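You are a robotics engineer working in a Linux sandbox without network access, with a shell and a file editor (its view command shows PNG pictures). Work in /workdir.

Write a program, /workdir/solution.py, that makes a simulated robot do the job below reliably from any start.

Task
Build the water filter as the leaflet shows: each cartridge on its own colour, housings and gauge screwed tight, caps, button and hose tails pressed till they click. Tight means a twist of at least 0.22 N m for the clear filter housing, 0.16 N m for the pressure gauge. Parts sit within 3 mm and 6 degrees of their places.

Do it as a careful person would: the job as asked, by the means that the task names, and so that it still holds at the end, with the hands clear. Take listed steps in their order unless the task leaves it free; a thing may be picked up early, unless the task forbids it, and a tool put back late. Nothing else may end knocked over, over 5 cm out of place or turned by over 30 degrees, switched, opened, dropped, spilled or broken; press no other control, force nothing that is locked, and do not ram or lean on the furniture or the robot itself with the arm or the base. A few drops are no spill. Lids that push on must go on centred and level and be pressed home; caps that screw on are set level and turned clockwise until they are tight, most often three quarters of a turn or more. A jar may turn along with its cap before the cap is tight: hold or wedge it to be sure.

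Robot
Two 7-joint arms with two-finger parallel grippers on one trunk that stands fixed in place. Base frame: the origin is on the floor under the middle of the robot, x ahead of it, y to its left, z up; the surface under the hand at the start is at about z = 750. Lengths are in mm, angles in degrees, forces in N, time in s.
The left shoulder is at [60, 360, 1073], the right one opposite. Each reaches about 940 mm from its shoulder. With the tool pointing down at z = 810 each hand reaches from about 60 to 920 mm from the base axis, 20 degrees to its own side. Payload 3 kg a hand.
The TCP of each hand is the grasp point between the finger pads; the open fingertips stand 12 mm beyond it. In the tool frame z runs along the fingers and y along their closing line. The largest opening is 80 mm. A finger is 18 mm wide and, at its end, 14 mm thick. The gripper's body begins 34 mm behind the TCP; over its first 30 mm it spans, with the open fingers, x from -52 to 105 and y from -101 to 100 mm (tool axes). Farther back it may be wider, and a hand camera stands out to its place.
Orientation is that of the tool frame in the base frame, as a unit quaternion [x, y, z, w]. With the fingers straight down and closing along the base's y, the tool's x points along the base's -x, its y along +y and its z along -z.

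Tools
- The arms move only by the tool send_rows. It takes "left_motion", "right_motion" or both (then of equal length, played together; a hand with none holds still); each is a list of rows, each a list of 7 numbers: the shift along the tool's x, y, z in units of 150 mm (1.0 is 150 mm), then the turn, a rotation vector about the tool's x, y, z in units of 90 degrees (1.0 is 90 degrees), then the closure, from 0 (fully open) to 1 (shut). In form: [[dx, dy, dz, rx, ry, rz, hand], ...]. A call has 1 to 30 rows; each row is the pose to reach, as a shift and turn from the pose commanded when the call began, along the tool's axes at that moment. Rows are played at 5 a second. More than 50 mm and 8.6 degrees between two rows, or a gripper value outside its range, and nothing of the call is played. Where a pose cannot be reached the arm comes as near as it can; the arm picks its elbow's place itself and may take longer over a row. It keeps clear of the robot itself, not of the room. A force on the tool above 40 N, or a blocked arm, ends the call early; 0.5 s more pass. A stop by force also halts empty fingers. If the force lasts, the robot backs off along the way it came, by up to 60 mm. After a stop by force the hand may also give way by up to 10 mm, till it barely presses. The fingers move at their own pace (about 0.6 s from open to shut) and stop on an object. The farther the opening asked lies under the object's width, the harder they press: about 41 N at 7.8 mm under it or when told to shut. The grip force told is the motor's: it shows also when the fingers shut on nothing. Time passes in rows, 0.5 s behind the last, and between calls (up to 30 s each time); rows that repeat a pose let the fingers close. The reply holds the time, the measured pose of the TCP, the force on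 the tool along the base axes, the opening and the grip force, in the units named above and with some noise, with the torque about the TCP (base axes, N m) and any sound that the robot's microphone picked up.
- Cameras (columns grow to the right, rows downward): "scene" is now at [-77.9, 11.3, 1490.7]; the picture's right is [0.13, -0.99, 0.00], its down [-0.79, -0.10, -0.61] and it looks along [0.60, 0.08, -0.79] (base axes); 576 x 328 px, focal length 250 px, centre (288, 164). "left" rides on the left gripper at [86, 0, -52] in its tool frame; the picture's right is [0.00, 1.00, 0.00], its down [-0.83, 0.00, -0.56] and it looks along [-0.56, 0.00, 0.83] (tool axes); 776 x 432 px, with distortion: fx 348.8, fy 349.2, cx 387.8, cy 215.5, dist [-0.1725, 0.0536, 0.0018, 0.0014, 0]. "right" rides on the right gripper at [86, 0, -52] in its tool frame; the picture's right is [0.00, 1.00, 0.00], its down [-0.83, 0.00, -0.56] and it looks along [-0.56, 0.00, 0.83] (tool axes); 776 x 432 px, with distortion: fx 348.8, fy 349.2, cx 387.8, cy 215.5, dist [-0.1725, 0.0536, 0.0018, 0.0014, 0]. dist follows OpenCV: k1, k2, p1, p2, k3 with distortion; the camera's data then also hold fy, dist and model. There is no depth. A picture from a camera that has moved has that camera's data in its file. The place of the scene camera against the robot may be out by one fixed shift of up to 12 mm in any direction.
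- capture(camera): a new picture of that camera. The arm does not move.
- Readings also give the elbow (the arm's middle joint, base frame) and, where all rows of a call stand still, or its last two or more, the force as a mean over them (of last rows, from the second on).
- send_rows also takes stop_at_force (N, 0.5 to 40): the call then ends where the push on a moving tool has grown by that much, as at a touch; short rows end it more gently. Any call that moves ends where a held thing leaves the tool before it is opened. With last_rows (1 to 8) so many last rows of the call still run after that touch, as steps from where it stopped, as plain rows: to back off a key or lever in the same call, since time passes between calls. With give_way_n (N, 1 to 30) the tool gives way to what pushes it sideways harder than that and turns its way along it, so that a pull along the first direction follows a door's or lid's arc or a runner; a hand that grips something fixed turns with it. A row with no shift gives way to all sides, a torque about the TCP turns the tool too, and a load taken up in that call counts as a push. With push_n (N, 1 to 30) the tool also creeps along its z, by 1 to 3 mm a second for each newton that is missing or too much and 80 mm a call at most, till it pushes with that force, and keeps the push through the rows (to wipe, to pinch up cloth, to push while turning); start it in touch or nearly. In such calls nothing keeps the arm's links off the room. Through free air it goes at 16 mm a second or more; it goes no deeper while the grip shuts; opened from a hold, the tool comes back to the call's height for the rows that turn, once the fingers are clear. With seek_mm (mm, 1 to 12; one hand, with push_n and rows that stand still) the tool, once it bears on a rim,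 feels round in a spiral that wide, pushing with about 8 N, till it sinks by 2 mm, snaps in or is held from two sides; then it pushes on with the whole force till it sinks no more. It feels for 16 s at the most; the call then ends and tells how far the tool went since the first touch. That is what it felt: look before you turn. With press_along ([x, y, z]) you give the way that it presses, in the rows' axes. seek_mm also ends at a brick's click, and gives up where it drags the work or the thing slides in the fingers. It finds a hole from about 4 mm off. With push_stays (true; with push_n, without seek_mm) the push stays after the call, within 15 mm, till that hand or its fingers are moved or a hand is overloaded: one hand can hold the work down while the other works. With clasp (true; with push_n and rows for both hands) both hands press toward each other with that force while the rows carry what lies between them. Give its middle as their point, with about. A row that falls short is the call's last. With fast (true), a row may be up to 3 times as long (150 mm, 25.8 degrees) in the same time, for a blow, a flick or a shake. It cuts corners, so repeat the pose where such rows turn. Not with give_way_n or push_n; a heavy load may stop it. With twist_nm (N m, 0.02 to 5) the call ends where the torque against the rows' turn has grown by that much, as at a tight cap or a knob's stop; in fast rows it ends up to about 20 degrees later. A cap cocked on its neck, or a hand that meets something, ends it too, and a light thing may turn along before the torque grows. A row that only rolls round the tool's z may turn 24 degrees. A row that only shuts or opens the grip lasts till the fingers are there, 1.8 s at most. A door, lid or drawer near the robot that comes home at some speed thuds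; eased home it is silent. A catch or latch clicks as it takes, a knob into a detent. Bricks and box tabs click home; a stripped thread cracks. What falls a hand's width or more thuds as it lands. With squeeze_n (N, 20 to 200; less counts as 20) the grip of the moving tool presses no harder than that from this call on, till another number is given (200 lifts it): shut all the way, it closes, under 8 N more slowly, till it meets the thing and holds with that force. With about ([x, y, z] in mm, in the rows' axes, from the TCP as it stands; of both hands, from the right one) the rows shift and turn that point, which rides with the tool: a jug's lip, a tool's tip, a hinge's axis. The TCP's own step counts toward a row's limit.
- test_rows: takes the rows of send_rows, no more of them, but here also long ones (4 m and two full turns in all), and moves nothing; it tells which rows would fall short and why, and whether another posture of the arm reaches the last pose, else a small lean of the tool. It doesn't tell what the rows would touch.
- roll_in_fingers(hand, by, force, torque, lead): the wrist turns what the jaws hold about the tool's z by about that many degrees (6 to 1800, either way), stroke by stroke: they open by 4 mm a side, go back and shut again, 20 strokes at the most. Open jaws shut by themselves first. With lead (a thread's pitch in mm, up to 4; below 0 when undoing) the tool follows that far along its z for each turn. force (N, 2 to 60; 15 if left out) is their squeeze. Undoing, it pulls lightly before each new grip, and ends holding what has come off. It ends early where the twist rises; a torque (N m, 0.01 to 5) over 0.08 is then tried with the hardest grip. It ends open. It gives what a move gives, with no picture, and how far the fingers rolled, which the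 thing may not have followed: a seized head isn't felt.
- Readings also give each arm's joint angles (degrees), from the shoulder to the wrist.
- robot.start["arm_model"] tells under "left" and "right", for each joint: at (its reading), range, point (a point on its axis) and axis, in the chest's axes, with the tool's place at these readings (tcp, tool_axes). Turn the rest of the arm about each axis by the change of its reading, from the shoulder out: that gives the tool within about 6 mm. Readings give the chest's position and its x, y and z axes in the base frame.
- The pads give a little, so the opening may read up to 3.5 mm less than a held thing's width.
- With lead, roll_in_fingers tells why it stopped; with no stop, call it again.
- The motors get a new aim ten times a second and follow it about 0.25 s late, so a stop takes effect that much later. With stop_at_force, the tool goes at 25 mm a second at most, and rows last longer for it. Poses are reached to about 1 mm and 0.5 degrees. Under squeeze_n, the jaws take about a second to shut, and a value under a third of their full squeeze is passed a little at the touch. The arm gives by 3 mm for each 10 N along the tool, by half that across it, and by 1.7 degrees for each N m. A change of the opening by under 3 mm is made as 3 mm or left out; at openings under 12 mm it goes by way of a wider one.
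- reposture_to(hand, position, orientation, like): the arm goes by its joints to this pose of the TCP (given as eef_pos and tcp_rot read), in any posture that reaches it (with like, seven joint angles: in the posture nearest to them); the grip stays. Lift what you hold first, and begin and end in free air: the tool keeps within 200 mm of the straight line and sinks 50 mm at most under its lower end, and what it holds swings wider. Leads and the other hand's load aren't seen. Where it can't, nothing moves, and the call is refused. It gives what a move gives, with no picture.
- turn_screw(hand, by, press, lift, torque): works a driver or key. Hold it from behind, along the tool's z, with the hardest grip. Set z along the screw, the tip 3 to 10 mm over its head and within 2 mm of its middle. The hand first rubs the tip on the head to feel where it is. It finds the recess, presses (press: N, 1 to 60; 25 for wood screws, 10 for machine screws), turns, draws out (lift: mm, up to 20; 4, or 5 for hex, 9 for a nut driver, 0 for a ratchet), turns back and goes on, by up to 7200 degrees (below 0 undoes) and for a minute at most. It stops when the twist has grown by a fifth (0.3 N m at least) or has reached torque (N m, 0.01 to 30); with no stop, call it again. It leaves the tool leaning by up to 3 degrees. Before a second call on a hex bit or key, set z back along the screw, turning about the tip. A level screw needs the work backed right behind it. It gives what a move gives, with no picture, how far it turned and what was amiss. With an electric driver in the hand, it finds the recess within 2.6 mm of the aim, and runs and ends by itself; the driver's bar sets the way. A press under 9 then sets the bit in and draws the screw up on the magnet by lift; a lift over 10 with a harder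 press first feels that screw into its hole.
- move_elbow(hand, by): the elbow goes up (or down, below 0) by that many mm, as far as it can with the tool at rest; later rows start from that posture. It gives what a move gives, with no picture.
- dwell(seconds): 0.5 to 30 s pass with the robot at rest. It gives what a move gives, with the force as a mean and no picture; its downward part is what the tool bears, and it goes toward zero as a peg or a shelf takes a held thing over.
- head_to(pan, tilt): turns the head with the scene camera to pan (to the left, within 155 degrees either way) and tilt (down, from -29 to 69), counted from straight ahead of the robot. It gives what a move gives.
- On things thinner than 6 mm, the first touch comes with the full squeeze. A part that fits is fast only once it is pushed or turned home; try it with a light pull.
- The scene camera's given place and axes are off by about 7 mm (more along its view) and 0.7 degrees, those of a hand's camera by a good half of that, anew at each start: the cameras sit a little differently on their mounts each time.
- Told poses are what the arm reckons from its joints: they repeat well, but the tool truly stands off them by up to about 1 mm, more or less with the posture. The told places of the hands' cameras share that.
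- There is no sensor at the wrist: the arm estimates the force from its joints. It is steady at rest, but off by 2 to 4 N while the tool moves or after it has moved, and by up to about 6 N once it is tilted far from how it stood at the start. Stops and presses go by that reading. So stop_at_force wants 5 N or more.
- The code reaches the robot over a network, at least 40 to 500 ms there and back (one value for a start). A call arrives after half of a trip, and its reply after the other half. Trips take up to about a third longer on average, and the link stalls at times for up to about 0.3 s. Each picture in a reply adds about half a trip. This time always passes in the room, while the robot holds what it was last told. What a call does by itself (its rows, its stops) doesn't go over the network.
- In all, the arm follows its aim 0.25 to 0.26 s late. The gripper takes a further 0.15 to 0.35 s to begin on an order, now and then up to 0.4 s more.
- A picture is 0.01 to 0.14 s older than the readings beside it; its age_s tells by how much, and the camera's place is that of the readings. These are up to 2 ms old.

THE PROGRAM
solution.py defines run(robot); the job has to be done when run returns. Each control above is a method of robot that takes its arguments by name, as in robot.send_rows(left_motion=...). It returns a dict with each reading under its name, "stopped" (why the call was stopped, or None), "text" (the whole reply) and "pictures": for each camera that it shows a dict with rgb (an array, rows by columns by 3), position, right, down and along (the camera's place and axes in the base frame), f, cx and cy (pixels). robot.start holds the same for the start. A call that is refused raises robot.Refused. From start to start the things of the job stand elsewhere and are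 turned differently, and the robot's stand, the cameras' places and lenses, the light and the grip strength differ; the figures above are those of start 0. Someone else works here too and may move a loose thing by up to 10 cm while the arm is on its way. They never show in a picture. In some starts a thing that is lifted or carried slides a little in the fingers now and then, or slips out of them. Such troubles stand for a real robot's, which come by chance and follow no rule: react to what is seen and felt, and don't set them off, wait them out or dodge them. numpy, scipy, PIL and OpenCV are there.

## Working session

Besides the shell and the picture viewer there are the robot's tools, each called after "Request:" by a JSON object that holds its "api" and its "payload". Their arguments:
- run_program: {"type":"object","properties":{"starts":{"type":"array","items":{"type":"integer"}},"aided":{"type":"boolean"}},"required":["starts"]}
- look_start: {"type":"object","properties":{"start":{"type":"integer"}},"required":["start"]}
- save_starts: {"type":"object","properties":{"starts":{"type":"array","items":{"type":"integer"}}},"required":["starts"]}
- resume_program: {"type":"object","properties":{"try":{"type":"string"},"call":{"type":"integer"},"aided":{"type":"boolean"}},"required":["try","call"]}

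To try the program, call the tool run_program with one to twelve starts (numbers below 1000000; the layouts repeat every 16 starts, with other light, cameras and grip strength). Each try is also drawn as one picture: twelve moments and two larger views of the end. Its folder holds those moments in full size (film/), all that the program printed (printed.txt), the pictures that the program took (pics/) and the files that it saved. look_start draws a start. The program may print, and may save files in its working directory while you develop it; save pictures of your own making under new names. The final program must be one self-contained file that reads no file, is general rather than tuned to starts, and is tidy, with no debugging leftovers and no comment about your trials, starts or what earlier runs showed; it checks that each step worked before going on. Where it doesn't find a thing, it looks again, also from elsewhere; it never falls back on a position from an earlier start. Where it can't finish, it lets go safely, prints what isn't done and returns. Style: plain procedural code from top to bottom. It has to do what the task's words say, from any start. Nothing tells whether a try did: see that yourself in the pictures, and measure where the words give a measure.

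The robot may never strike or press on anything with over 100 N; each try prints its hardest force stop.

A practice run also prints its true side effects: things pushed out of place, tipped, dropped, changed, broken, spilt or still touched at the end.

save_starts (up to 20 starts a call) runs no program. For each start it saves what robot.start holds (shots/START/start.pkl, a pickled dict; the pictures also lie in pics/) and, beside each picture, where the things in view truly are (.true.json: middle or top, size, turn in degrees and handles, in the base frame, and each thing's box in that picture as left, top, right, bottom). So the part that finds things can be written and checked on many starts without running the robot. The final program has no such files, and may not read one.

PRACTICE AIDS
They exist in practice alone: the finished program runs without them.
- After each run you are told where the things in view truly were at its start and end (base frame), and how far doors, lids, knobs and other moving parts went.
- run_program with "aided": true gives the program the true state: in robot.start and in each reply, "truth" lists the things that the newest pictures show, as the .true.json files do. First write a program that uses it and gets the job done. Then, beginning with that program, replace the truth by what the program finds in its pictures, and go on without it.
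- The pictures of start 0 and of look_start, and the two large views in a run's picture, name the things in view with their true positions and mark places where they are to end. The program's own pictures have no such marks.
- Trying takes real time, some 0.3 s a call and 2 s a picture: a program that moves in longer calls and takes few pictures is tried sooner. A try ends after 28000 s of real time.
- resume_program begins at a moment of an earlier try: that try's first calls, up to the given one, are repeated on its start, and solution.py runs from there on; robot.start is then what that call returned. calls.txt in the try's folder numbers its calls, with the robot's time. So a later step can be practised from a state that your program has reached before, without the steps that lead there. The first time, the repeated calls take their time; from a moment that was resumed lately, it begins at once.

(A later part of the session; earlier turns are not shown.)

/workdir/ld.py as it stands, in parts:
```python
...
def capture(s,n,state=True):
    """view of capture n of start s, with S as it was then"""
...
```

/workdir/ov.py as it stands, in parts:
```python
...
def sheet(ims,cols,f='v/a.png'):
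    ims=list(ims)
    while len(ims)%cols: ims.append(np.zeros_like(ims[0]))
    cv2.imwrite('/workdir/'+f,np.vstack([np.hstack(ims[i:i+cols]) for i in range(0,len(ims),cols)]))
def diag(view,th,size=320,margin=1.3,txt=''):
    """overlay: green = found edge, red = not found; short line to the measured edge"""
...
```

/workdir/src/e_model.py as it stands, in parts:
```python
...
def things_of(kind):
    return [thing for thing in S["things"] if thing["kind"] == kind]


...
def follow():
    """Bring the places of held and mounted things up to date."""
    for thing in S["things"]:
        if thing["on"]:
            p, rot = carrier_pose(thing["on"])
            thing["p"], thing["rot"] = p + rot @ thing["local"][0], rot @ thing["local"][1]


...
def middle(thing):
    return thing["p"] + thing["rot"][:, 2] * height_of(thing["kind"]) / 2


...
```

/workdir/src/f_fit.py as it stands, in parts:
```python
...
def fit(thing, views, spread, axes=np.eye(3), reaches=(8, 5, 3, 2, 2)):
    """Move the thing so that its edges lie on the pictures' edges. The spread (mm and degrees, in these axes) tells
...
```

```bash
cd /workdir; for k in 145 146 148 149 151 154; do echo "== $k"; grep -h "^PLAN\|^TROUBLE\|CRASH\|^END" runs/019_start$k/log.txt | cut -c1-150; done
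```

```text
== 145
PLAN #35 t=82.1 button>button: left end button [519.0, -195.0, 765.0] tilt 0 cost 4 mount
PLAN #53 t=154.8 tail>in: left side tail [504.0, 9.0, 764.0] tilt 97 cost 6 mount
PLAN #82 t=235.4 tail>out: left other tail [581.0, 72.0, 762.0] tilt 98 cost 57 STAGE
PLAN #94 t=270.7 tail>out: right side tail [536.0, 40.0, 766.0] tilt 99 cost 7 mount
PLAN #125 t=358.2 gauge>gauge: right end gauge [506.0, -76.0, 771.0] tilt 0 cost 5 mount
END 547.0 cpu 123.6
== 146
PLAN #35 t=73.0 ring>white: right end ring [574.0, -298.0, 772.0] tilt 0 cost 6 mount
PLAN #54 t=135.9 ring>black: right end ring [482.0, -297.0, 772.0] tilt 0 cost 7 mount
PLAN #70 t=165.0 ring>orange: left end ring [390.0, -296.0, 772.0] tilt 0 cost 12 mount
PLAN #89 t=207.3 white>white: left end white [539.0, 351.0, 810.0] tilt 0 cost 0 mount
PLAN #105 t=237.6 black>black: left end black [653.0, 175.0, 803.0] tilt 0 cost 0 mount
PLAN #121 t=266.6 orange>orange: left end orange [540.0, 202.0, 810.0] tilt 0 cost 0 mount
PLAN #137 t=297.1 cap>white: right end cap [659.0, -205.0, 757.0] tilt 0 cost 1 mount
PLAN #154 t=337.0 cap>black: right end cap [443.0, -177.0, 764.0] tilt 0 cost 1 mount
PLAN #170 t=367.3 cap>orange: left other cap [336.0, -21.0, 762.0] tilt 35 cost 52 STAGE
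PLAN #184 t=402.0 cap>orange: left end cap [371.0, -200.0, 764.0] tilt 0 cost 3 mount
PLAN #201 t=435.8 housing>white: right side housing [362.0, 72.0, 784.0] tilt 91 cost 12 mount
PLAN #277 t=606.8 housing>black: left side housing [455.0, 357.0, 785.0] tilt 91 cost 13 mount
PLAN #351 t=765.8 housing>orange: left side housing [580.0, 423.0, 782.0] tilt 86 cost 10 mount
END 936.1 cpu 155.39
== 148
PLAN #35 t=75.3 white>white: left side white [498.0, 541.0, 766.0] tilt 90 cost 8 mount
PLAN #38 t=113.9 white>white: left side white [498.0, 547.0, 766.0] tilt 90 cost 7 mount
PLAN #68 t=188.6 black>black: left side housing [599.0, 466.0, 785.0] tilt 90 cost 9 STAGE
PLAN #97 t=262.9 black>black: left side black [704.0, 412.0, 767.0] tilt 90 cost 18 mount
PLAN #126 t=333.1 orange>orange: right end orange [408.0, 9.0, 810.0] tilt 0 cost 0 mount
PLAN #142 t=364.4 housing>white: right end housing [520.0, -365.0, 826.0] tilt 0 cost 4 mount
PLAN #204 t=497.8 housing>black: right side housing [326.0, 219.0, 782.0] tilt 98 cost 13 mount
PLAN #272 t=652.1 housing>orange: left side housing [327.0, 615.0, 777.0] tilt 90 cost 14 mount
TROUBLE #277 the housing is not where it was
PLAN #284 t=680.5 housing>orange: left side housing [327.0, 615.0, 777.0] tilt 90 cost 14 mount
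END 849.6 cpu 146.41
== 149
PLAN #35 t=79.1 ring>white: right end ring [536.0, -290.0, 772.0] tilt 0 cost 6 mount
PLAN #51 t=139.9 ring>black: right end ring [444.0, -289.0, 772.0] tilt 0 cost 8 mount
PLAN #67 t=173.7 ring>orange: left end ring [352.0, -289.0, 772.0] tilt 0 cost 12 mount
PLAN #91 t=233.4 white>white: left end white [450.0, 255.0, 810.0] tilt 0 cost 2 mount
PLAN #107 t=267.3 black>black: left end black [565.0, 258.0, 810.0] tilt 0 cost 0 mount
PLAN #123 t=300.0 orange>orange: right end orange [398.0, 268.0, 810.0] tilt 0 cost 5 mount
PLAN #141 t=345.1 cap>white: right end cap [466.0, -148.0, 764.0] tilt 0 cost 0 mount
PLAN #157 t=379.4 cap>black: left end cap [328.0, -134.0, 764.0] tilt 0 cost 3 mount
PLAN #175 t=423.2 cap>orange: right other cap [596.0, -199.0, 762.0] tilt 27 cost 45 STAGE
PLAN #187 t=458.7 cap>orange: right end cap [520.0, -170.0, 764.0] tilt 0 cost 0 mount
END 498.3 cpu 146.2
== 151
PLAN #35 t=80.6 button>button: left side housing [410.0, 79.0, 784.0] tilt 90 cost 8 STAGE
PLAN #59 t=179.9 button>button: left other button [325.0, 83.0, 760.0] tilt 93 cost 52 STAGE
PLAN #72 t=216.6 button>button: left end button [415.0, -185.0, 765.0] tilt 0 cost 3 mount
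TROUBLE #96 the button does not go onto its seat
PLAN #110 t=341.7 button>button: left end button [414.0, -185.0, 765.0] tilt 0 cost 3 mount
TROUBLE #134 the button does not go onto its seat
PLAN #148 t=468.6 button>button: left end button [414.0, -185.0, 765.0] tilt 0 cost 3 mount
TROUBLE #172 the button does not go onto its seat
PLAN #186 t=595.8 button>button: left end button [414.0, -186.0, 765.0] tilt 0 cost 3 mount
TROUBLE #210 the button does not go onto its seat
PLAN #224 t=721.3 button>button: left end button [414.0, -185.0, 765.0] tilt 0 cost 3 mount
TROUBLE #226 the button is not where it was
PLAN #233 t=749.1 button>button: right end button [439.0, -111.0, 765.0] tilt 0 cost 2 mount
TROUBLE #260 the button does not go onto its seat
PLAN #273 t=885.8 button>button: right end button [684.0, -411.0, 758.0] tilt 0 cost 0 mount
TROUBLE #297 the button does not go onto its seat
PLAN #310 t=1014.6 button>button: right end button [684.0, -410.0, 758.0] tilt 0 cost 0 mount
TROUBLE #334 the button does not go onto its seat
END 1134.0 cpu 167.08
== 154
PLAN #35 t=82.4 white>white: left side white [528.0, 479.0, 765.0] tilt 90 cost 8 mount
PLAN #38 t=121.4 white>white: left side white [528.0, 485.0, 765.0] tilt 90 cost 7 mount
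PLAN #67 t=195.3 black>black: left end black [729.0, 310.0, 810.0] tilt 0 cost 1 mount
PLAN #87 t=243.2 orange>orange: left end orange [457.0, -14.0, 810.0] tilt 0 cost 0 mount
PLAN #103 t=276.5 cap>white: left end cap [514.0, 195.0, 764.0] tilt 0 cost 1 mount
PLAN #119 t=312.7 cap>black: right end cap [559.0, -141.0, 764.0] tilt 0 cost 1 mount
PLAN #137 t=356.0 cap>orange: right other cap [745.0, -159.0, 760.0] tilt 20 cost 43 STAGE
PLAN #148 t=383.8 cap>orange: right end cap [475.0, 24.0, 764.0] tilt 0 cost 1 mount
PLAN #164 t=416.7 housing>white: right side housing [477.0, 355.0, 785.0] tilt 91 cost 25 mount
TROUBLE #166 the housing is not where it was
PLAN #175 t=451.2 housing>white: left side housing [713.0, 391.0, 783.0] tilt 91 cost 39 STAGE
PLAN #198 t=515.0 housing>white: left end housing [490.0, 40.0, 833.0] tilt 0 cost 4 mount
PLAN #259 t=663.1 housing>black: left side housing [615.0, 340.0, 784.0] tilt 90 cost 10 mount
PLAN #327 t=828.6 housing>orange: left side housing [477.0, 356.0, 784.0] tilt 90 cost 12 mount
END 1014.4 cpu 152.82
```

```bash
cd /workdir && cat lg.sh pm2.py; ./lg.sh 151 33 98 210; ls runs/019_start151/cap | sort -n | head -40 | tr '\n' ' '
```

```text
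#!/bin/bash
# lg.sh run from to : log lines between call numbers, shortened
f=$(ls -d /workdir/runs/*_start$1 | tail -1)/log.txt
awk -v a=$2 -v b=$3 '/^#/{n=substr($1,2)+0} n>=a&&n<=b' $f | grep -v "capture\|fit pin" | sed -E 's/ rt=[0-9]+//; s/, /,/g; s/ q3=-?[0-9]+//; s/ sen / /' | cut -c1-${4:-190}
# pm2.py cols scale start:n start:n ... -> v/a.png montage of whole captures
from ld import *
cols,sc=int(sys.argv[1]),float(sys.argv[2]);ims=[]
for a in sys.argv[3:]:
    s,ns=a.split(':')
    for n in ns.split(','):
        n=min(caps(s),key=lambda c:abs(c-int(n)));v=capture(s,n);im=(255*(v['rgb']/255.)**.8).astype(np.uint8)[...,::-1]
        im=cv2.resize(im,None,fx=sc,fy=sc,interpolation=cv2.INTER_AREA if sc<1 else cv2.INTER_CUBIC);cv2.putText(im,f'{s} {n}',(2,12),0,.45,(0,255,255),1);ims.append(im)
sheet(ims,cols)
#34 t=80.6  R14 [330.8 -562.6 1048.0] F[-0.3 0.9 1.0] T-0.2 o80.1 q7=-71 
  fit base  0.81/614 moved [-0.0,0.0,0.0] 0.0d ERR[-0.4 -0.3 -0.2] tilt 0/0
STOCK base[530 10 790]t0s0.81; ring[581 -300 772]t0s0.83; ring[397 -300 772]t0s0.79; ring[489 -300 772]t0s0.82; cap[661 -236 757]t0s0.87; cap[371 -96 764]t0s0.77; cap[507 -154 764]t0s0.72; orange[502 294 810]t0
PLAN #35 t=80.6 button>button: left side housing [410.0,79.0,784.0] tilt 90 cost 8 STAGE
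#36 t=114.6  R14 [299.9 -519.8 1120.6] F[0.2 0.3 -1.6] T-0.19 o80.1 q7=-38 
#37 t=120.2  L21 [397.4 102.2 845.0] F[0.1 -0.1 1.1] T-0.05 o68.1 q7=-21 
  fit housing  0.51/23 moved [-0.2,0.5,0.6] 0.2d ERR[-1.3 0.8 -0.1] tilt 91/90
#39 t=124.8 stop_=7 L16 [398.0 102.5 785.5] F[0.7 -2.0 3.3] T-0.12 o68.1 q7=-14 
#40 t=126.7 squee=200 L1 [397.9 102.8 785.4] F[1.3 -1.8 2.4] T-0.1 o53.3 q7=-13 
  fit housing left 0.35/5 moved [-0.2,-0.5,-0.5] 1.1d ERR[-1.3 0.5 0.7] tilt 90/90
#42 t=129.1 stop_=7 L5 [397.1 103.0 805.5] F[0.1 -1.5 -0.3] T0.01 o53.3 q7=-15 
#43 t=136.8  L30 [401.8 84.8 925.3] F[-0.7 -1.5 -1.8] T-0.15 o53.3 q7=-133 
#44 t=139.1  L8 [479.2 90.4 919.8] F[1.3 -2.3 1.3] T-0.27 o53.3 q7=-167 
  fit housing left 0.19/-9 moved [0.0,-0.0,1.0] 0.4d -9 -16 -18 -18 -16 -22 -17 ERR[-1.0 0.9 -0.0] tilt 0/0
#46 t=147.2  R29 [478.2 91.1 1082.1] F[-0.5 -0.5 3.1] T-0.16 o53.0 q7=-51 
  fit housing left 0.54/32 moved [0.7,-0.6,0.8] 0.6d ERR[-0.5 -0.2 -0.4] tilt 0/0
#48 t=151.9 stop_=7 R16 [479.6 88.4 1022.8] F[-0.5 -0.5 2.1] T-0.19 o53.0 q7=-50 
#49 t=153.8 squee=200 R1 [479.6 88.4 1022.7] F[-0.5 -0.5 2.1] T-0.17 o36.9 q7=-50 
#50 t=155.0 squee=200 L1 [479.0 90.1 919.7] F[2.3 -1.5 1.6] T-0.26 o69.4 q7=-167 
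#51 t=157.2  L7 [448.0 195.7 921.0] F[1.9 -3.1 0.5] T-0.23 o69.4 q7=-167 
  fit housing right 0.57/31 moved [0.2,-0.1,0.5] 0.1d ERR[-0.6 -0.2 -0.1] tilt 0/0
#53 t=164.6  L30 [300.4 520.2 1120.6] F[0.6 -1.8 0.5] T0.12 o69.4 q7=-37 
#54 t=166.0  L3 [300.7 519.9 1120.2] F[1.0 -2.1 0.3] T0.15 o69.4 q7=-37 
#55 t=171.9  R22 [520.0 -469.1 924.7] F[-0.8 -0.4 1.4] T-0.12 o36.9 q7=-133 
#56 t=174.9 stop_=7 R11 [520.4 -469.4 902.1] F[-1.7 1.3 3.3] T-0.02 o36.9 q7=-131 
#57 t=176.3  R2 [520.2 -469.4 902.0] F[-1.5 0.3 1.5] T-0.03 o48.9 q7=-132 
#58 t=178.5 stop_=7 R7 [520.1 -469.4 927.8] F[-1.5 0.4 -1.6] T-0.19 o48.9 q7=-133 
#59 t=179.9  R3 [519.7 -469.4 962.0] F[-1.0 0.4 -0.4] T-0.14 o48.9 q7=-135 
PLAN #59 t=179.9 button>button: left other button [325.0,83.0,760.0] tilt 93 cost 52 STAGE
#60 t=186.1  R23 [300.1 -519.2 1120.4] F[-0.5 -0.6 -0.6] T-0.1 o48.9 q7=-49 
#61 rep t=187.9  R0 [300.3 -520.0 1120.3] F[-1.5 -1.8 0.9] T-0.14 o48.9 q7=-33 
#62 t=193.4  L21 [357.5 86.6 821.3] F[0.3 -0.8 1.9] T-0.06 o33.3 q7=34 
  fit button  0.50/8 moved [0.8,-0.6,0.0] 1.8d ERR[0.5 -0.0 0.5] tilt 92/90
#64 t=198.0 stop_=7 L16 [331.7 83.4 767.6] F[1.6 -0.4 3.0] T-0.06 o33.3 q7=38 
#65 t=199.4 squee=200 L1 [331.7 83.4 767.6] F[1.2 -0.3 3.0] T-0.05 o18.7 q7=38 
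  fit button left 0.41/3 moved [0.0,-0.2,0.2] 0.6d ERR[0.6 -0.4 -0.3] tilt 92/90
#67 t=201.8 stop_=7 L5 [332.1 83.4 787.3] F[-0.5 -0.1 1.1] T-0.07 o18.7 q7=37 
#68 t=207.8  L23 [415.5 -170.7 800.0] F[-0.9 -3.0 1.5] T0.15 o18.7 q7=-27 
#69 t=210.8 stop_=7 L11 [414.9 -182.8 778.1] F[1.0 -0.9 -0.4] T-0.09 o18.7 q7=-26 
#70 t=212.6  L2 [414.9 -182.7 778.1] F[0.9 -0.9 -0.4] T-0.08 o30.7 q7=-26 
#71 t=215.0 stop_=7 L7 [415.2 -170.7 801.4] F[-0.9 -2.2 0.4] T0.08 o30.7 q7=-27 
#72 t=216.6  L3 [414.7 -154.8 831.6] F[0.2 -0.7 2.5] T-0.12 o30.7 q7=-28 
PLAN #72 t=216.6 button>button: left end button [415.0,-185.0,765.0] tilt 0 cost 3 mount
#73 t=221.9  L20 [414.8 -185.6 835.1] F[-0.7 0.3 0.4] T-0.09 o33.8 q7=60 
  fit button  0.52/12 moved [1.7,5.9,0.6] 3.4d ERR[1.0 -0.2 0.1] tilt 3/180
#75 t=226.7 stop_=7 L17 [416.7 -179.4 775.7] F[0.5 0.3 2.1] T0.02 o33.8 q7=61 
#76 t=228.1 squee=200 L1 [416.7 -179.4 775.8] F[0.8 0.7 2.2] T0.0 o19.0 q7=61 
  fit button left 0.55/6 moved [0.0,-0.1,0.8] 0.1d ERR[1.4 -0.5 -0.7] tilt 0/180
#78 t=230.5 stop_=7 L5 [416.4 -179.0 795.7] F[-1.0 0.9 0.9] T-0.04 o19.0 q7=61 
#79 t=233.7  L11 [487.2 -32.5 846.9] F[-0.3 -0.3 1.4] T0.11 o19.0 q7=45 
  fit base  0.58/64 moved [0.6,0.2,0.4] 0.1d ERR[0.2 -0.1 0.2] tilt 0/0
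  fit button left 0.56/7 moved [-0.2,-0.1,0.5] 0.8d 7 5 -6 -7 ERR[0.6 -0.7 -0.0] tilt 1/180
#81 t=237.3 stop_=7 L9 [488.6 -32.6 820.0] F[-0.3 -1.5 3.8] T-0.01 o19.0 q7=45 
  fit base  0.56/44 moved [-0.2,-0.2,-0.0] 0.0d ERR[0.0 -0.3 0.2] tilt 0/0
  fit button left 0.41/4 moved [-0.2,-0.0,0.1] 0.1d 4 2 -6 -6 ERR[0.7 0.2 0.2] tilt 0/179
#83 t=240.7 stop_=7 L10 [488.6 -33.0 814.0] F[3.0 -1.6 3.5] T-0.11 o19.0 q7=44 STOP row 8 (left hand): F changed by as much as was asked; cp now lies on the row's line,as far along as the tool 
#84 t=242.5 stop_=7 L7 [487.7 -32.2 813.6] F[2.3 -0.8 2.7] T0.1 o19.0 q7=44 STOP row 5 (left hand): F changed by as much as was asked; cp now lies on the row's line,as far along as the tool 
  height button 38.93 aside [-0.2,0.3,0.0] clicked False
#85 t=259.7 push_=9 seek_=4 L5 [489.4 -31.7 813.4] F[-2.7 -1.1 10.8] T-0.13 o19.0 q7=43  the left tool went since the first touch: [1.4,0.7,-0.1]
  height button 38.74 aside [1.4,0.7,-0.0] clicked False
#86 t=260.9  L2 [489.4 -30.8 819.4] F[1.2 0.6 -1.5] T-0.15 o19.0 q7=44 
  fit base  0.53/40 moved [-0.0,-0.0,0.2] 0.0d ERR[-0.0 -0.3 0.4] tilt 0/0
  fit button left 0.35/3 moved [-0.2,-0.0,0.1] 0.3d 3 3 -5 -5 ERR[0.2 -0.1 0.6] tilt 0/179
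#88 t=263.9 stop_=7 L10 [488.9 -32.5 813.7] F[0.3 -1.2 2.9] T0.11 o19.0 q7=44 STOP row 7 (left hand): F changed by as much as was asked; cp now lies on the row's line,as far along as the tool 
#89 t=265.8 stop_=7 L7 [488.3 -33.3 814.0] F[0.8 -1.1 3.9] T0.04 o19.0 q7=45 STOP row 5 (left hand): F changed by as much as was asked; cp now lies on the row's line,as far along as the tool 
  height button 39.28 aside [0.2,-0.7,-0.0] clicked False
#90 t=283.0 push_=9 seek_=4 L5 [489.2 -32.3 813.3] F[-1.2 -2.2 9.4] T-0.05 o19.0 q7=44  the left tool went since the first touch: [0.8,0.8,0.0]
  height button 38.58 aside [1.2,0.2,-0.0] clicked False
#91 t=284.2  L2 [489.0 -31.0 818.7] F[-1.1 -0.8 0.4] T-0.01 o19.0 q7=44 
  fit base  0.53/39 moved [-0.0,0.3,-0.1] 0.0d ERR[-0.0 -0.0 0.2] tilt 0/0
  fit button left 0.36/3 moved [-0.0,0.0,0.2] 0.1d 3 3 -6 -5 ERR[-0.3 -0.2 0.1] tilt 0/179
#93 t=287.3 stop_=7 L9 [489.7 -32.8 813.7] F[0.2 -1.1 3.3] T-0.07 o19.0 q7=45 STOP row 7 (left hand): F changed by as much as was asked; cp now lies on the row's line,as far along as the tool 
#94 t=289.2 stop_=7 L7 [488.5 -32.5 813.8] F[1.2 -0.8 2.9] T-0.02 o19.0 q7=44 STOP row 5 (left hand): F changed by as much as was asked; cp now lies on the row's line,as far along as the tool 
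  height button 39.44 aside [0.3,-0.3,-0.0] clicked False
#95 t=306.6 push_=9 seek_=4 L5 [489.9 -32.2 813.4] F[-2.1 1.7 9.1] T0.02 o19.0 q7=44  the left tool went since the first touch: [1.6,0.5,-0.1]
  height button 39.03 aside [1.8,0.1,-0.0] clicked False
#96 t=307.8  L2 [489.8 -32.0 819.1] F[-0.8 -0.9 1.5] T0.12 o19.0 q7=44 
TROUBLE #96 the button does not go onto its seat
#97 t=310.8 stop_=7 L11 [489.9 -31.2 869.9] F[-0.9 -0.8 0.0] T-0.15 o18.7 q7=43 
  fit button left 0.58/7 moved [-0.3,-0.0,-0.3] 0.0d 7 7 -5 -5 ERR[0.4 -0.4 0.1] tilt 0/179
4.pkl 6.pkl 8.pkl 10.pkl 12.pkl 14.pkl 16.pkl 18.pkl 21.pkl 23.pkl 25.pkl 27.pkl 29.pkl 31.pkl 33.pkl 35.pkl 38.pkl 41.pkl 45.pkl 47.pkl 52.pkl 63.pkl 66.pkl 74.pkl 77.pkl 80.pkl 82.pkl 87.pkl 92.pkl 98.pkl 106.pkl 108.pkl 110.pkl 112.pkl 115.pkl 118.pkl 120.pkl 125.pkl 130.pkl 136.pkl 
```

```bash
cd /workdir && cat ld.py ov.py; python3 pm2.py 2 0.8 151:63,66,74,77
```

```text
import os;os.environ['OMP_NUM_THREADS']=os.environ['OPENBLAS_NUM_THREADS']='1'
import pickle,time,sys,glob
exec(''.join(open(f).read() for f in sorted(glob.glob('/workdir/src/[a-y]_*.py'))))
cv2.setNumThreads(0);np.set_printoptions(precision=2,suppress=True,linewidth=170)
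def say(*a): print(*[round(x,2) if isinstance(x,float) else x for x in a])
MOUNT=(np.array([86.4,0,-52.1]),np.array([[0,1,0],[-.827,0,-.5622],[-.5622,0,.827]]).T)
def load(run):
    d=pickle.load(open(glob.glob(f'/workdir/runs/{run}')[-1]+'/pics.pkl','rb'))
    st=d['start']
    S.clear()
    S.update(reading=st,aim={},gap={h:80. for h in HANDS},chest=np.array(st['chest position']),arms={h:{k:np.array(v) for k,v in st['arm_model'][h].items()} for h in HANDS},fix={},gain={},things=[],leaflet=[],lost=set(),failed=[],mount={h:MOUNT for h in HANDS})
    for h in HANDS: S['arms'][h]['axis']=unit(S['arms'][h]['axis'])
    V=[];T={}
    for e in d['pics']:
        S['reading']=e['r']
        v=make_view(e['pic'],e['cam'] if e['cam']!='scene' else None);v['n']=e['n'];v['r']=e['r'];V.append(v)
        for t in e['truth'] or []: T[(t['name'],tuple(t['centre']))]=t
    return V,list(T.values()),d
import os
def survey_of(run,V): return [v for v in V if v['hand'] and v['gap']>70][:10 if run[:3]=='006' else 14]
def loadc(run):
    V,T,d=load(run);f='/workdir/v/fix_'+run.replace('*','')+'.pkl'
    if os.path.exists(f): S['fix'],S['pts']=pickle.load(open(f,'rb'))
    else:
        S['pts']=calibrate(survey_of(run,V));pickle.dump((S['fix'],S['pts']),open(f,'wb'))
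    for v in V:
        if v['hand']: correct(v,S['fix'][v['hand']])
    return V,T,d
KN={'blue':'base','red':'ring','white':'white','black':'black','orange':'orange','brass':'tail','yellow':'button','pressure':'gauge','green':'cap','clear':'housing'}
def truth_things(T):
    out=[]
    for t in T:
        k=KN.get(t['name'].split()[0])
        if k is None or not any(w in t['name'] for w in('filter','seal','cartr','tail','button','gauge','end cap')) or 'board' in t['name']: continue
        h=66 if k=='base' else height_of(k)
        th=new_thing(k,np.array(t['centre'])-[0,0,h/2],turn(UP,t['yaw']+(90 if k=='base' else 0)-0));th['t']=t
        if k=='base': th['rot']=turn(UP,t['yaw'])
        out.append(th)
    return out
exec(open('/workdir/ov.py').read())

NEW=[f'017_start{n}' for n in (96,97,98,100,102,103,109,111)]
OLD=[f'006_start{n}' for n in range(48,64)]
def loadt(run):
    V,T,d=loadc(run);S['things'],S['gain']=pickle.load(open(f'/workdir/v/things_{run}.pkl','rb'));find_leaflet(S['pts']);return V,T,d
def tilt(t): return angle_between(t['rot'][:,2],UP)
def true_of(g,TT):
    c=[t for t in TT if t['kind']==g['kind']]
    return min(c,key=lambda t:np.linalg.norm(np.array(t['t']['centre'])-middle(g)))['t'] if c else None
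def pmap(f,L):
    import multiprocessing as mp
    with mp.Pool(2) as p: return p.map(f,L,1)

def rundir(s): return sorted(glob.glob(f'/workdir/runs/*_start{s}' if '_' not in str(s) else f'/workdir/runs/{s}'))[-1]
def capture(s,n,state=True):
    """view of capture n of start s, with S as it was then"""
    d=pickle.load(open(f'{rundir(s)}/cap/{n}.pkl','rb'))
    if state: S.update(d['S']); S.update(aim={},busy=d['cam'],clicked=False,spot=None);S['lost']=S.get('lost') or set();S['failed']=S.get('failed') or []
    keep=S.get('reading'); S['reading']=d['r']
    d['pic']['rgb']=cv2.imdecode(d['pic']['rgb'],1)
    v=make_view(d['pic'],d['cam']);v['n']=n;v['truth']=d['truth'] or [];v['r']=d['r']
    if not state and keep: S['reading']=keep
    return v
def caps(s): return sorted(int(os.path.basename(f)[:-4]) for f in glob.glob(f'{rundir(s)}/cap/*.pkl'))
def nearest(kind,p): return min(things_of(kind),key=lambda t:np.linalg.norm(middle(t)-p))
def true_near(v,thing):
    nm={"base": "filter base", "ring": "sealing ring", "white": "white sed", "black": "black carbon", "orange": "orange resin", "tail": "hose tail", "button": "button", "gauge": "gauge", "cap": "end cap", "housing": "housing"}[thing['kind']]
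    c=[t for t in v['truth'] if nm in t['name']]
    return min(c,key=lambda t:np.linalg.norm(middle(thing)-t['centre'])) if c else None
# overlay helper: crops round things with the model's visible edges
def crop(view,group,size=230,draw=True,margin=1.15,txt='',span=None,up=True):
    th=group[0];c=middle(th);far=np.linalg.norm(c-view['eye'])
    r=span or (150 if th['kind']=='base' else np.hypot(height_of(th['kind'])/2,max(t[2] for t in SHAPES[th['kind']])))*margin
    # re-projected virtual pinhole camera looking straight at the thing
    z=unit(c-view['eye']); x=np.cross(z,UP) if abs(z[2])<.995 else view['axes'][:,0]; A=frame(z,x)
    g=(np.arange(size)-size/2+.5)/size*2*r; X,Y=np.meshgrid(g,g)
    P=c+X[...,None]*A[:,0]+Y[...,None]*A[:,1]
    px=project(view,P).astype(np.float32)
    im=cv2.remap(view['rgb'],px,None,cv2.INTER_CUBIC)
    im=(255*(im/255.)**.75).astype(np.uint8)[...,::-1].copy()
    if draw:
        try:
            pts,nor,col,sh=outline(view,th,others(th,view))
            q=(pts-view['eye'])@A; uv=q[:,:2]/q[:,2:]*far/(2*r)*size+size/2-.5
            for u,k in zip(uv,sh): cv2.circle(im,(int(u[0]*16),int(u[1]*16)),12,(255,255,0) if k else (255,0,255),-1,cv2.LINE_AA,4)
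        except Exception as e: print(e)
    cv2.putText(im,txt or f"{th['kind']} {far:.0f}",(2,11),0,.38,(0,255,255),1)
    return im
def sheet(ims,cols,f='v/a.png'):
    ims=list(ims)
    while len(ims)%cols: ims.append(np.zeros_like(ims[0]))
    cv2.imwrite('/workdir/'+f,np.vstack([np.hstack(ims[i:i+cols]) for i in range(0,len(ims),cols)]))
def diag(view,th,size=320,margin=1.3,txt=''):
    """overlay: green = found edge, red = not found; short line to the measured edge"""
    im=crop(view,[th],size,draw=False,margin=margin,txt=txt or f"{th['kind']} {th.get('score',0):.2f}/{th.get('evidence',0):.0f}")
    c=middle(th);far=np.linalg.norm(c-view['eye']);r=150 if th['kind']=='base' else np.hypot(height_of(th['kind'])/2,max(t[2] for t in SHAPES[th['kind']]))*margin
    z=unit(c-view['eye']); x=np.cross(z,UP) if abs(z[2])<.995 else view['axes'][:,0]; A=frame(z,x)
    pts,nor,col,sh=outline(view,th,others(th,view))
    if not len(pts): return im
    out,scale,worth=measure(view,pts,nor,col,sh,2)
    def uv(P): q=(P-view['eye'])@A; return q[:,:2]/q[:,2:]*far/(2*r)*size+size/2-.5
    for a,b,w,k in zip(uv(pts),uv(pts+nor*out[:,None]),worth,sh):
        w=min(w*1.3,1);colr=(255*int(k),int(255*w),int(255*(1-w)))
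        cv2.circle(im,(int(a[0]*16),int(a[1]*16)),22,colr,-1,cv2.LINE_AA,4);cv2.line(im,(int(a[0]*16),int(a[1]*16)),(int(b[0]*16),int(b[1]*16)),colr,1,cv2.LINE_AA,4)
    return im
```

View /workdir/v/a.png

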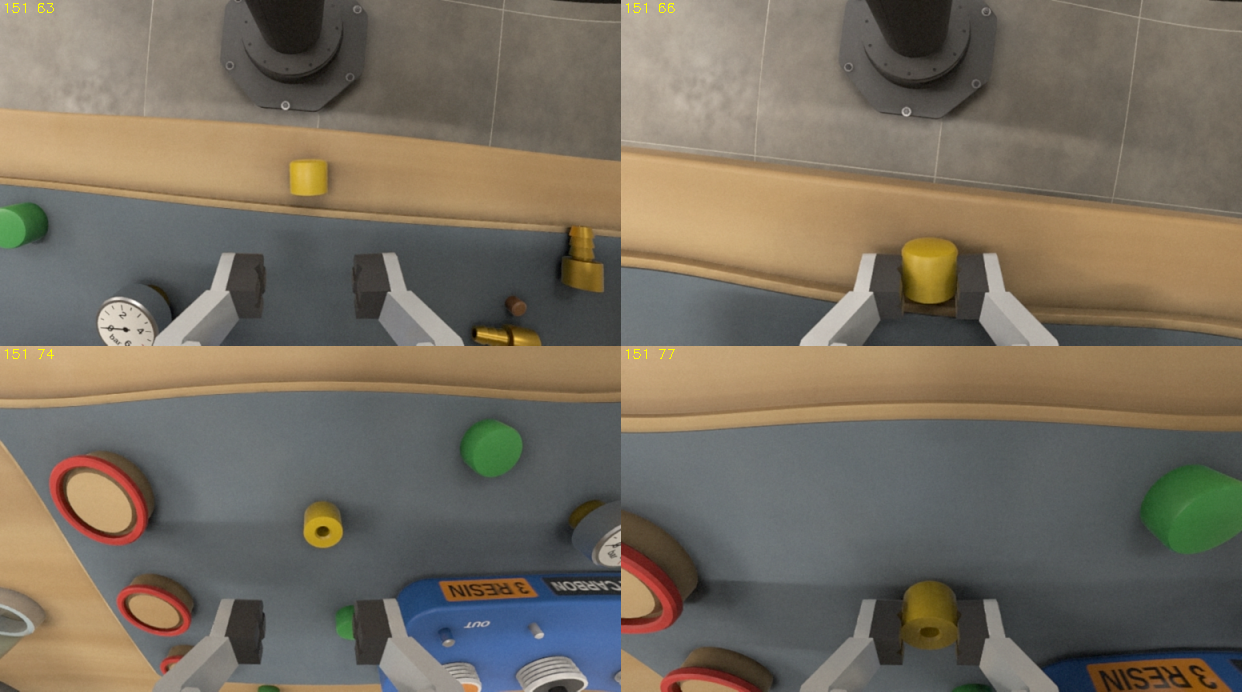

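```bash
cd /workdir && ./lg.sh 148 273 286 170 | grep -v "fit \(cap\|ring\)"; ./lg.sh 154 164 167 170; ./lg.sh 154 174 175 900 | grep STOCK; for k in 146 149; do grep -B6 -A8 "40 N\|above" runs/019_start$k/log.txt | grep -v capture | sed -E 's/ rt=[0-9]+//; s/, /,/g; s/ q3=-?[0-9]+//; s/ sen / /' | cut -c1-220; echo; done
```

```text
#273 t=659.9  L26 [351.0 620.7 835.1] F[-1.3 -0.7 0.5] T-0.06 o67.6 q7=-34 
#274 t=661.9  L7 [351.0 620.0 992.1] F[-1.0 0.6 0.5] T-0.13 o67.6 q7=-27 
#275 rep t=663.1  L0 [345.6 618.1 992.8] F[-0.5 0.3 0.5] T-0.2 o67.6 q7=-30 
#276 t=665.1  L7 [345.1 619.3 836.9] F[-1.1 1.1 1.9] T-0.1 o67.6 q7=-30 
  fit housing  0.32/2 moved [0.1,2.7,0.0] 0.8d ERR[0.3 2.3 0.3] tilt 90/90
TROUBLE #277 the housing is not where it was
#278 t=668.2 stop_=7 L11 [345.7 619.2 886.8] F[-1.8 1.0 0.5] T-0.16 o67.6 q7=-30 
#279 t=672.0  L12 [294.9 633.8 1006.1] F[-2.5 0.5 1.5] T-0.2 o79.8 q7=-61 
#281 t=676.3  L16 [300.4 588.4 1005.2] F[-1.4 1.7 0.3] T-0.24 o79.8 q7=0 
#283 t=680.5  L16 [345.6 581.9 1006.1] F[-1.4 -0.4 0.5] T-0.08 o79.8 q7=61 
  fit housing  0.47/67 moved [0.0,0.4,-0.3] 0.1d ERR[0.1 0.9 -0.1] tilt 90/90
STOCK base[530 112 791]t0s0.49; ring[398 -200 772]t0s0.84; ring[490 -200 772]t0s0.82; ring[582 -201 772]t0s0.79; cap[333 -16 757]t0s0.78; cap[668 -182 757]t0s0.87; cap[41
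PLAN #284 t=680.5 housing>orange: left side housing [327.0,615.0,777.0] tilt 90 cost 14 mount
#285 t=687.1  L22 [331.6 615.7 837.1] F[-0.8 -0.5 -0.1] T-0.08 o67.6 q7=-32 
  fit housing  0.40/7 moved [-0.1,0.2,0.9] 0.2d ERR[0.0 1.2 0.6] tilt 90/90
#164 t=416.7  R3 [676.2 -48.0 977.1] F[0.8 0.9 -0.2] T0.11 o37.0 q7=37 
PLAN #164 t=416.7 housing>white: right side housing [477.0,355.0,785.0] tilt 91 cost 25 mount
#165 t=424.0  R23 [480.9 314.7 846.3] F[-0.1 -0.5 0.6] T-0.04 o68.1 q7=-27 
  fit housing  0.25/-9 moved [0.6,1.5,-0.9] 0.6d ERR[-0.2 -0.2 -0.7] tilt 90/90
TROUBLE #166 the housing is not where it was
#167 t=427.4 stop_=7 R10 [481.2 314.7 896.2] F[1.7 -2.1 -1.4] T0.04 o68.1 q7=-27 
STOCK base[656 37 790]t0s0.65; ring[590 -249 772]t0s0.80; ring[499 -250 772]t0s0.80; ring[683 -249 772]t0s0.74; housing[477 356 784]t90s0.51; housing[615 340 784]t90s0.57; housing[713 391 783]t91s0.56; button[553 255 765]t0s0.86; gauge[466 -109 770]t9s0.60; tail[503 148 766]t100s0.66; tail[433 -214 762]t111s0.50 MISSING {}
PLAN #54 t=135.9 ring>black: right end ring [482.0,-297.0,772.0] tilt 0 cost 7 mount
#55 t=142.6  R19 [495.7 -276.4 842.8] F[0.7 -1.1 1.1] T0.17 o13.6 q7=45 
  fit ring  0.68/31 moved [0.1,-1.0,-0.1] 0.9d ERR[-0.3 -1.1 -0.6] tilt 1/0
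#57 t=146.7 stop_=7 R16 [494.7 -277.0 784.8] F[0.2 -0.2 5.1] T0.09 o13.9 q7=51 
#58 t=147.7  R2 [494.7 -277.1 784.8] F[2.5 -0.4 6.9] T0.14 o13.6 q7=51 
#59 t=149.1 squee=20 R1 [493.6 -277.0 784.9] F[1.1 -0.6 -0.5] T0.08 o5.4 q7=51 STOP row 1 (right hand): F passed its limit at 40 N; cp is now the measured one
  fit ring right 0.64/17 moved [-0.2,-0.1,0.3] 0.2d ERR[-0.3 0.2 -0.2] tilt 0/0
#61 t=150.9 stop_=7 R5 [493.5 -277.1 804.6] F[2.5 -0.2 -0.8] T-0.13 o5.4 q7=49 
#62 t=155.0  R16 [559.6 40.2 861.6] F[0.5 -0.3 0.8] T0.23 o5.4 q7=78 
  fit base  0.60/79 moved [0.1,-0.6,0.0] 0.0d ERR[0.6 -0.2 0.0] tilt 0/0
  fit ring right 0.82/26 moved [0.1,0.1,0.1] 0.6d ERR[-0.3 0.4 -0.4] tilt 0/0
#64 t=158.3 stop_=7 R11 [559.5 39.3 823.9] F[0.2 -0.3 1.5] T0.17 o5.4 q7=80 

PLAN #51 t=139.9 ring>black: right end ring [444.0,-289.0,772.0] tilt 0 cost 8 mount
#52 t=147.9  R25 [463.4 -276.5 844.3] F[0.8 0.4 0.9] T-0.03 o13.9 q7=75 
  fit ring  0.60/24 moved [-0.1,-0.6,-0.0] 0.8d ERR[-1.0 0.1 -0.5] tilt 1/0
#54 t=152.4 stop_=7 R16 [465.0 -278.2 784.6] F[1.4 0.7 1.6] T0.04 o13.9 q7=84 
#55 t=153.6  R2 [465.2 -278.2 784.5] F[0.1 0.0 3.1] T0.0 o13.9 q7=83 
#56 t=155.4 squee=20 R1 [465.0 -278.1 784.5] F[0.9 -0.2 -0.7] T-0.08 o5.3 q7=83 STOP row 1 (right hand): F passed its limit at 40 N; cp is now the measured one
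  fit ring right 0.69/20 moved [-0.7,0.1,0.7] 0.2d ERR[-0.4 1.2 0.2] tilt 0/0
#58 t=157.7 stop_=7 R5 [464.9 -278.1 804.4] F[0.0 1.2 -0.5] T-0.18 o5.6 q7=81 
#59 t=162.4  R18 [516.5 81.1 862.4] F[2.1 0.3 0.3] T0.01 o5.6 q7=87 
  fit base  0.64/89 moved [0.2,-0.9,0.1] 0.0d ERR[-1.0 -0.2 -0.1] tilt 0/0
  fit ring right 0.76/23 moved [-0.1,-0.2,-0.1] 0.6d ERR[-1.3 1.2 -0.2] tilt 1/0
#61 t=166.1 stop_=7 R11 [516.8 79.2 824.0] F[0.2 1.8 -0.7] T-0.08 o5.6 q7=88 
```

```bash
cd /workdir && python3 pm2.py 2 0.8 154:166,329 148:277,286 151:41,45; grep -h "fit housing" runs/019*/log.txt | awk '{print $3,$4}' | sed 's/ moved//' | sort | tr '\n' ';' | cut -c1-3000
```

```text
0.25/-9;0.32/2;0.34/7;0.36/6;0.38/7;0.38/9;0.39/12;0.40/12;0.40/13;0.40/7;0.40/7;0.42/11;0.42/13;0.43/10;0.46/16;0.47/67;0.48/19;0.48/21;0.51/23;0.51/76;0.53/24;0.53/25;0.53/25;0.57/80;0.60/45;0.65/47;left 0.10/-5;left 0.13/-4;left 0.19/-9;left 0.20/-2;left 0.22/-1;left 0.27/-0;left 0.28/-1;left 0.28/-3;left 0.32/-1;left 0.33/2;left 0.35/4;left 0.35/5;left 0.39/4;left 0.39/7;left 0.40/7;left 0.41/17;left 0.41/5;left 0.42/14;left 0.42/14;left 0.43/6;left 0.44/17;left 0.45/17;left 0.45/18;left 0.46/13;left 0.47/24;left 0.50/14;left 0.50/28;left 0.52/28;left 0.53/31;left 0.54/32;left 0.61/40;left 0.64/44;left 0.65/21;right 0.02/-16;right 0.05/-8;right 0.18/-14;right 0.26/-5;right 0.32/1;right 0.34/3;right 0.37/4;right 0.39/7;right 0.39/7;right 0.40/8;right 0.40/8;right 0.43/11;right 0.44/11;right 0.44/16;right 0.49/15;right 0.49/22;right 0.50/21;right 0.50/28;right 0.51/23;right 0.51/25;right 0.52/18;right 0.54/35;right 0.55/28;right 0.55/29;right 0.57/31;right 0.60/35;right 0.61/35;
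```

View /workdir/v/a.png

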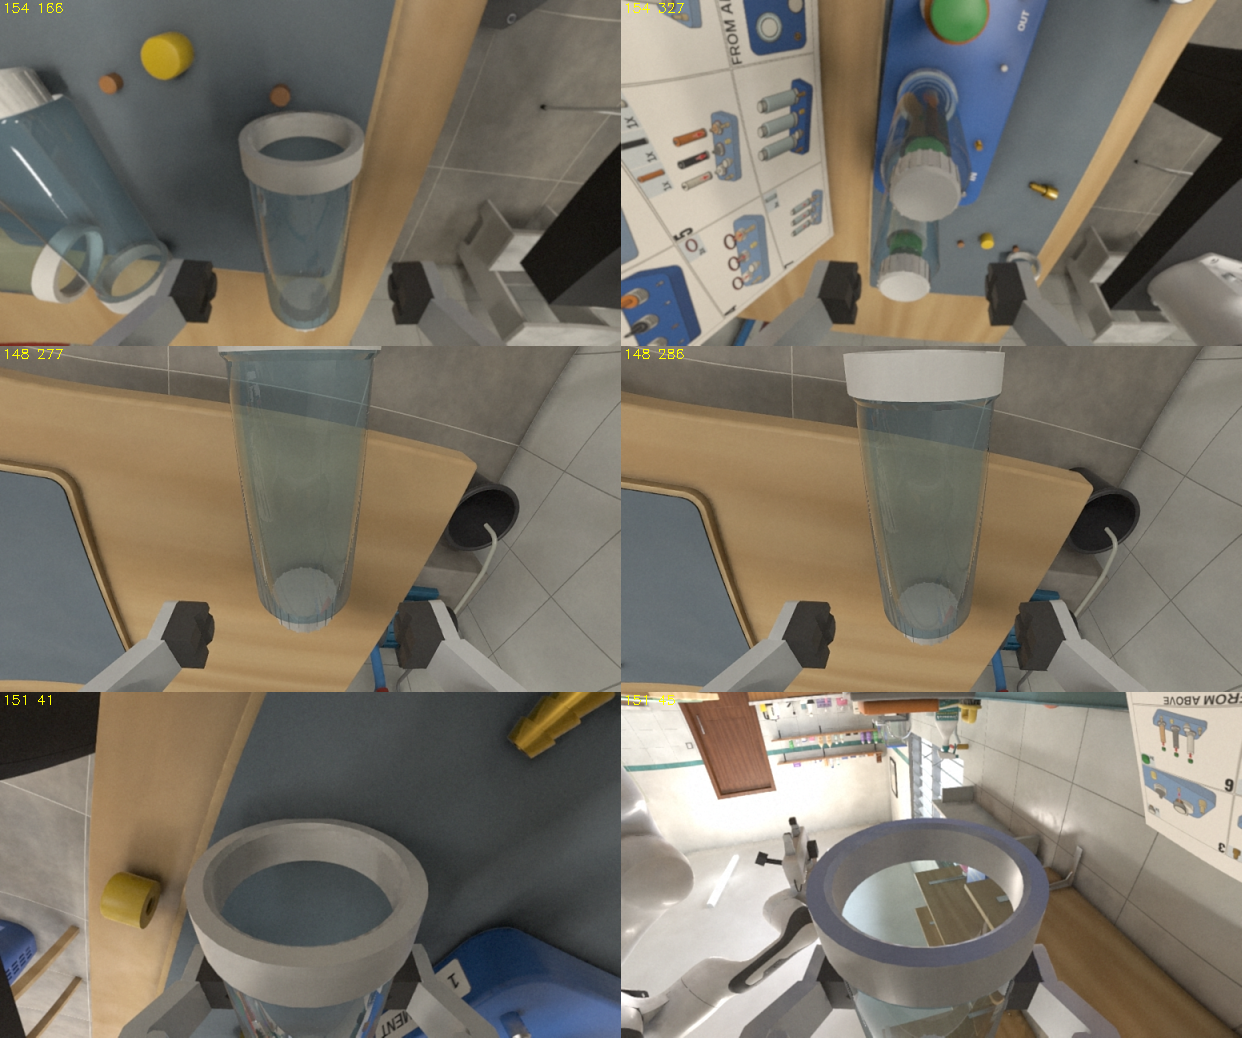

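```bash
cd /workdir && cat > t26.py <<'E'
from ld import *
ims=[]
for s,n in [(154,166),(148,277),(148,286),(151,41),(151,45),(151,47)]:
    v=capture(s,n);follow() if 0 else None
    th=min(things_of('housing'),key=lambda t:np.linalg.norm(middle(t)-v['tcp']))
    fit(th,[v],(4,4,1,6,6,6) if not th['on'] else (2,2,2,2,2,2),reaches=(12,8,5,3,2))
    ims.append(diag(v,th,400,1.1))
sheet(ims,3)
E
python3 t26.py; grep -n "fit housing \(left\|right\) 0.[01]" runs/019*/log.txt | cut -c1-150
```

```text
runs/019_start146/log.txt:326:  fit housing right 0.05/-8 moved [-0.1, 0.2, -12.8] 0.3d -12 -14 -19 -8 -17 -20 -20 ERR[0.4 -0.4 -13.0] tilt 0/0
runs/019_start148/log.txt:105:  fit housing left 0.10/-5 moved [0.5, -1.3, -6.3] 0.8d -12 -11 -5 -6 -15 -13 -14 ERR[0.4 -0.2 -6.2] tilt 1/0
runs/019_start148/log.txt:285:  fit housing right 0.18/-14 moved [-0.1, -0.1, -0.4] 0.3d ERR[-0.2 0.4 0.9] tilt 99/99
runs/019_start148/log.txt:290:  fit housing right 0.02/-16 moved [0.6, -0.1, -11.7] 0.5d -22 -23 -18 -16 -26 -32 -31 ERR[0.3 -0.9 -12.0] tilt 0/0
runs/019_start148/log.txt:398:  fit housing left 0.13/-4 moved [0.0, -0.2, -12.3] 0.1d -8 -5 -5 -4 -18 -17 -17 ERR[0.4 -0.1 -12.5] tilt 0/0
runs/019_start151/log.txt:51:  fit housing left 0.19/-9 moved [0.0, -0.0, 1.0] 0.4d -9 -16 -18 -18 -16 -22 -17 ERR[-1.0 0.9 -0.0] tilt 0/0
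```

View /workdir/v/a.png

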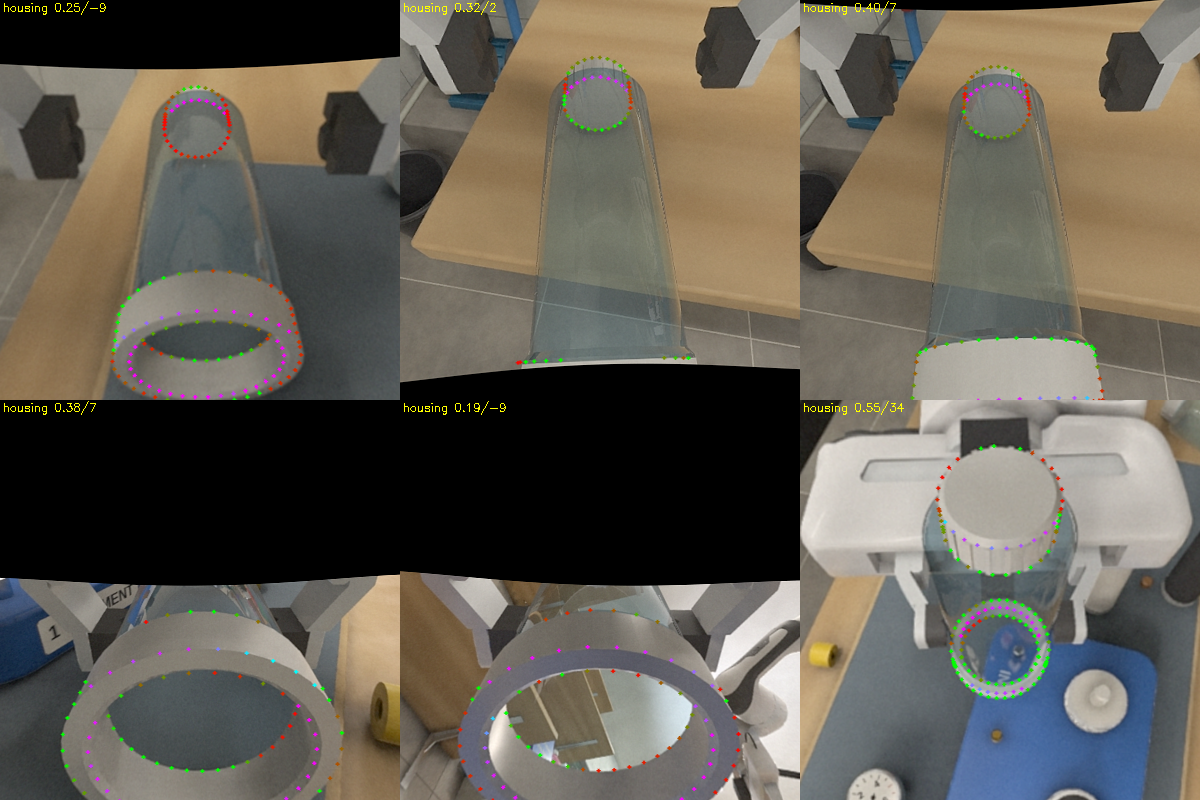

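```bash
cd /workdir && for k in 145 146 148 154; do echo "== $k"; grep -h "^stroke\|^seated" runs/019_start$k/log.txt | grep -B1 -A1 "snug True" | cut -c1-150; done; grep -h "^seated" runs/019_start149/log.txt; grep -h "^seated" runs/019_start146/log.txt | head -6
```

```text
== 145
stroke gauge went 95.38 total 1447.24 level 31.26 30.98 snug False twist -0.13 -0.09
stroke gauge went 5.03 total 1467.24 level 31.24 30.77 snug True twist 0.51 0.58
seated gauge [-0.1, 0.1, -0.4] 0.96
== 146
stroke housing went 7.79 total 1101.16 level 35.23 35.1 snug False twist -0.23 -0.22
stroke housing went 1.74 total 1121.16 level 35.33 35.33 snug True twist 0.63 0.57
seated housing [-0.3, 0.1, -1.1] 0.28
--
stroke housing went 7.71 total 1100.41 level 35.44 35.41 snug False twist -0.35 -0.48
stroke housing went 1.95 total 1120.41 level 35.43 35.34 snug True twist 0.73 0.66
seated housing [0.0, -0.4, -0.7] 0.54
--
stroke housing went 8.65 total 1101.09 level 35.34 35.12 snug False twist -0.42 -0.43
stroke housing went 1.84 total 1121.09 level 35.34 35.34 snug True twist 0.61 0.47
seated housing [-0.0, 0.1, -1.1] 0.48
== 148
stroke housing went 3.5 total 1101.4 level 35.1 35.1 snug False twist -0.21 -0.17
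stroke housing went 5.05 total 1121.4 level 35.06 35.01 snug True twist 0.51 0.48
seated housing [-0.5, 0.0, -1.3] 0.31
--
stroke housing went 134.34 total 1080.43 level 35.28 35.2 snug False twist -0.04 0.12
stroke housing went 1.63 total 1100.43 level 35.28 35.28 snug True twist 0.77 0.77
seated housing [-0.2, 0.2, -0.7] 0.19
--
stroke housing went 1.31 total 1100.96 level 35 34.9 snug False twist -0.17 -0.25
stroke housing went 4.42 total 1120.96 level 35 35.0 snug True twist 0.87 0.82
seated housing [-0.4, 0.0, -1.8] 0.2
== 154
stroke housing went 122.62 total 1068.89 level 35 34.9 snug False twist -0.27 -0.18
stroke housing went 14.42 total 1088.89 level 35 34.7 snug True twist 0.64 0.58
seated housing [-0.2, -0.3, -1.8] 0.26
--
stroke housing went 134.46 total 1079.55 level 35.68 35.5 snug False twist -0.21 -0.05
stroke housing went 4.57 total 1099.55 level 35.65 35.48 snug True twist 0.7 0.74
seated housing [-0.1, -1.1, -0.8] 0.87
--
stroke housing went 133.58 total 1079.15 level 37.04 37.04 snug False twist 0.04 -0.06
stroke housing went 1.74 total 1099.15 level 37.04 37.04 snug True twist 0.68 0.72
seated housing [-0.3, -0.0, -0.4] 0.43
seated ring [-0.5, 0.3, 1.1] 2.27
seated ring [-0.8, -0.2, 0.7] 1.7
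seated ring [-0.6, 0.3, 7.8] 14.14
seated ring [-0.7, 0.7, 0.7] 0.7
seated white [-0.2, 0.3, -0.7] 0.26
seated black [0.0, 0.1, -0.6] 0.07
seated orange [0.1, 0.4, -0.8] 0.23
seated ring [-0.7, 0.2, 0.6] 1.4
seated ring [-0.4, 0.4, 0.9] 2.93
seated ring [-0.8, 0.3, 0.5] 1.06
seated white [-0.2, 0.0, -0.2] 0.09
seated black [0.1, 0.3, -0.8] 0.14
seated orange [0.6, -0.1, -0.5] 0.16
```

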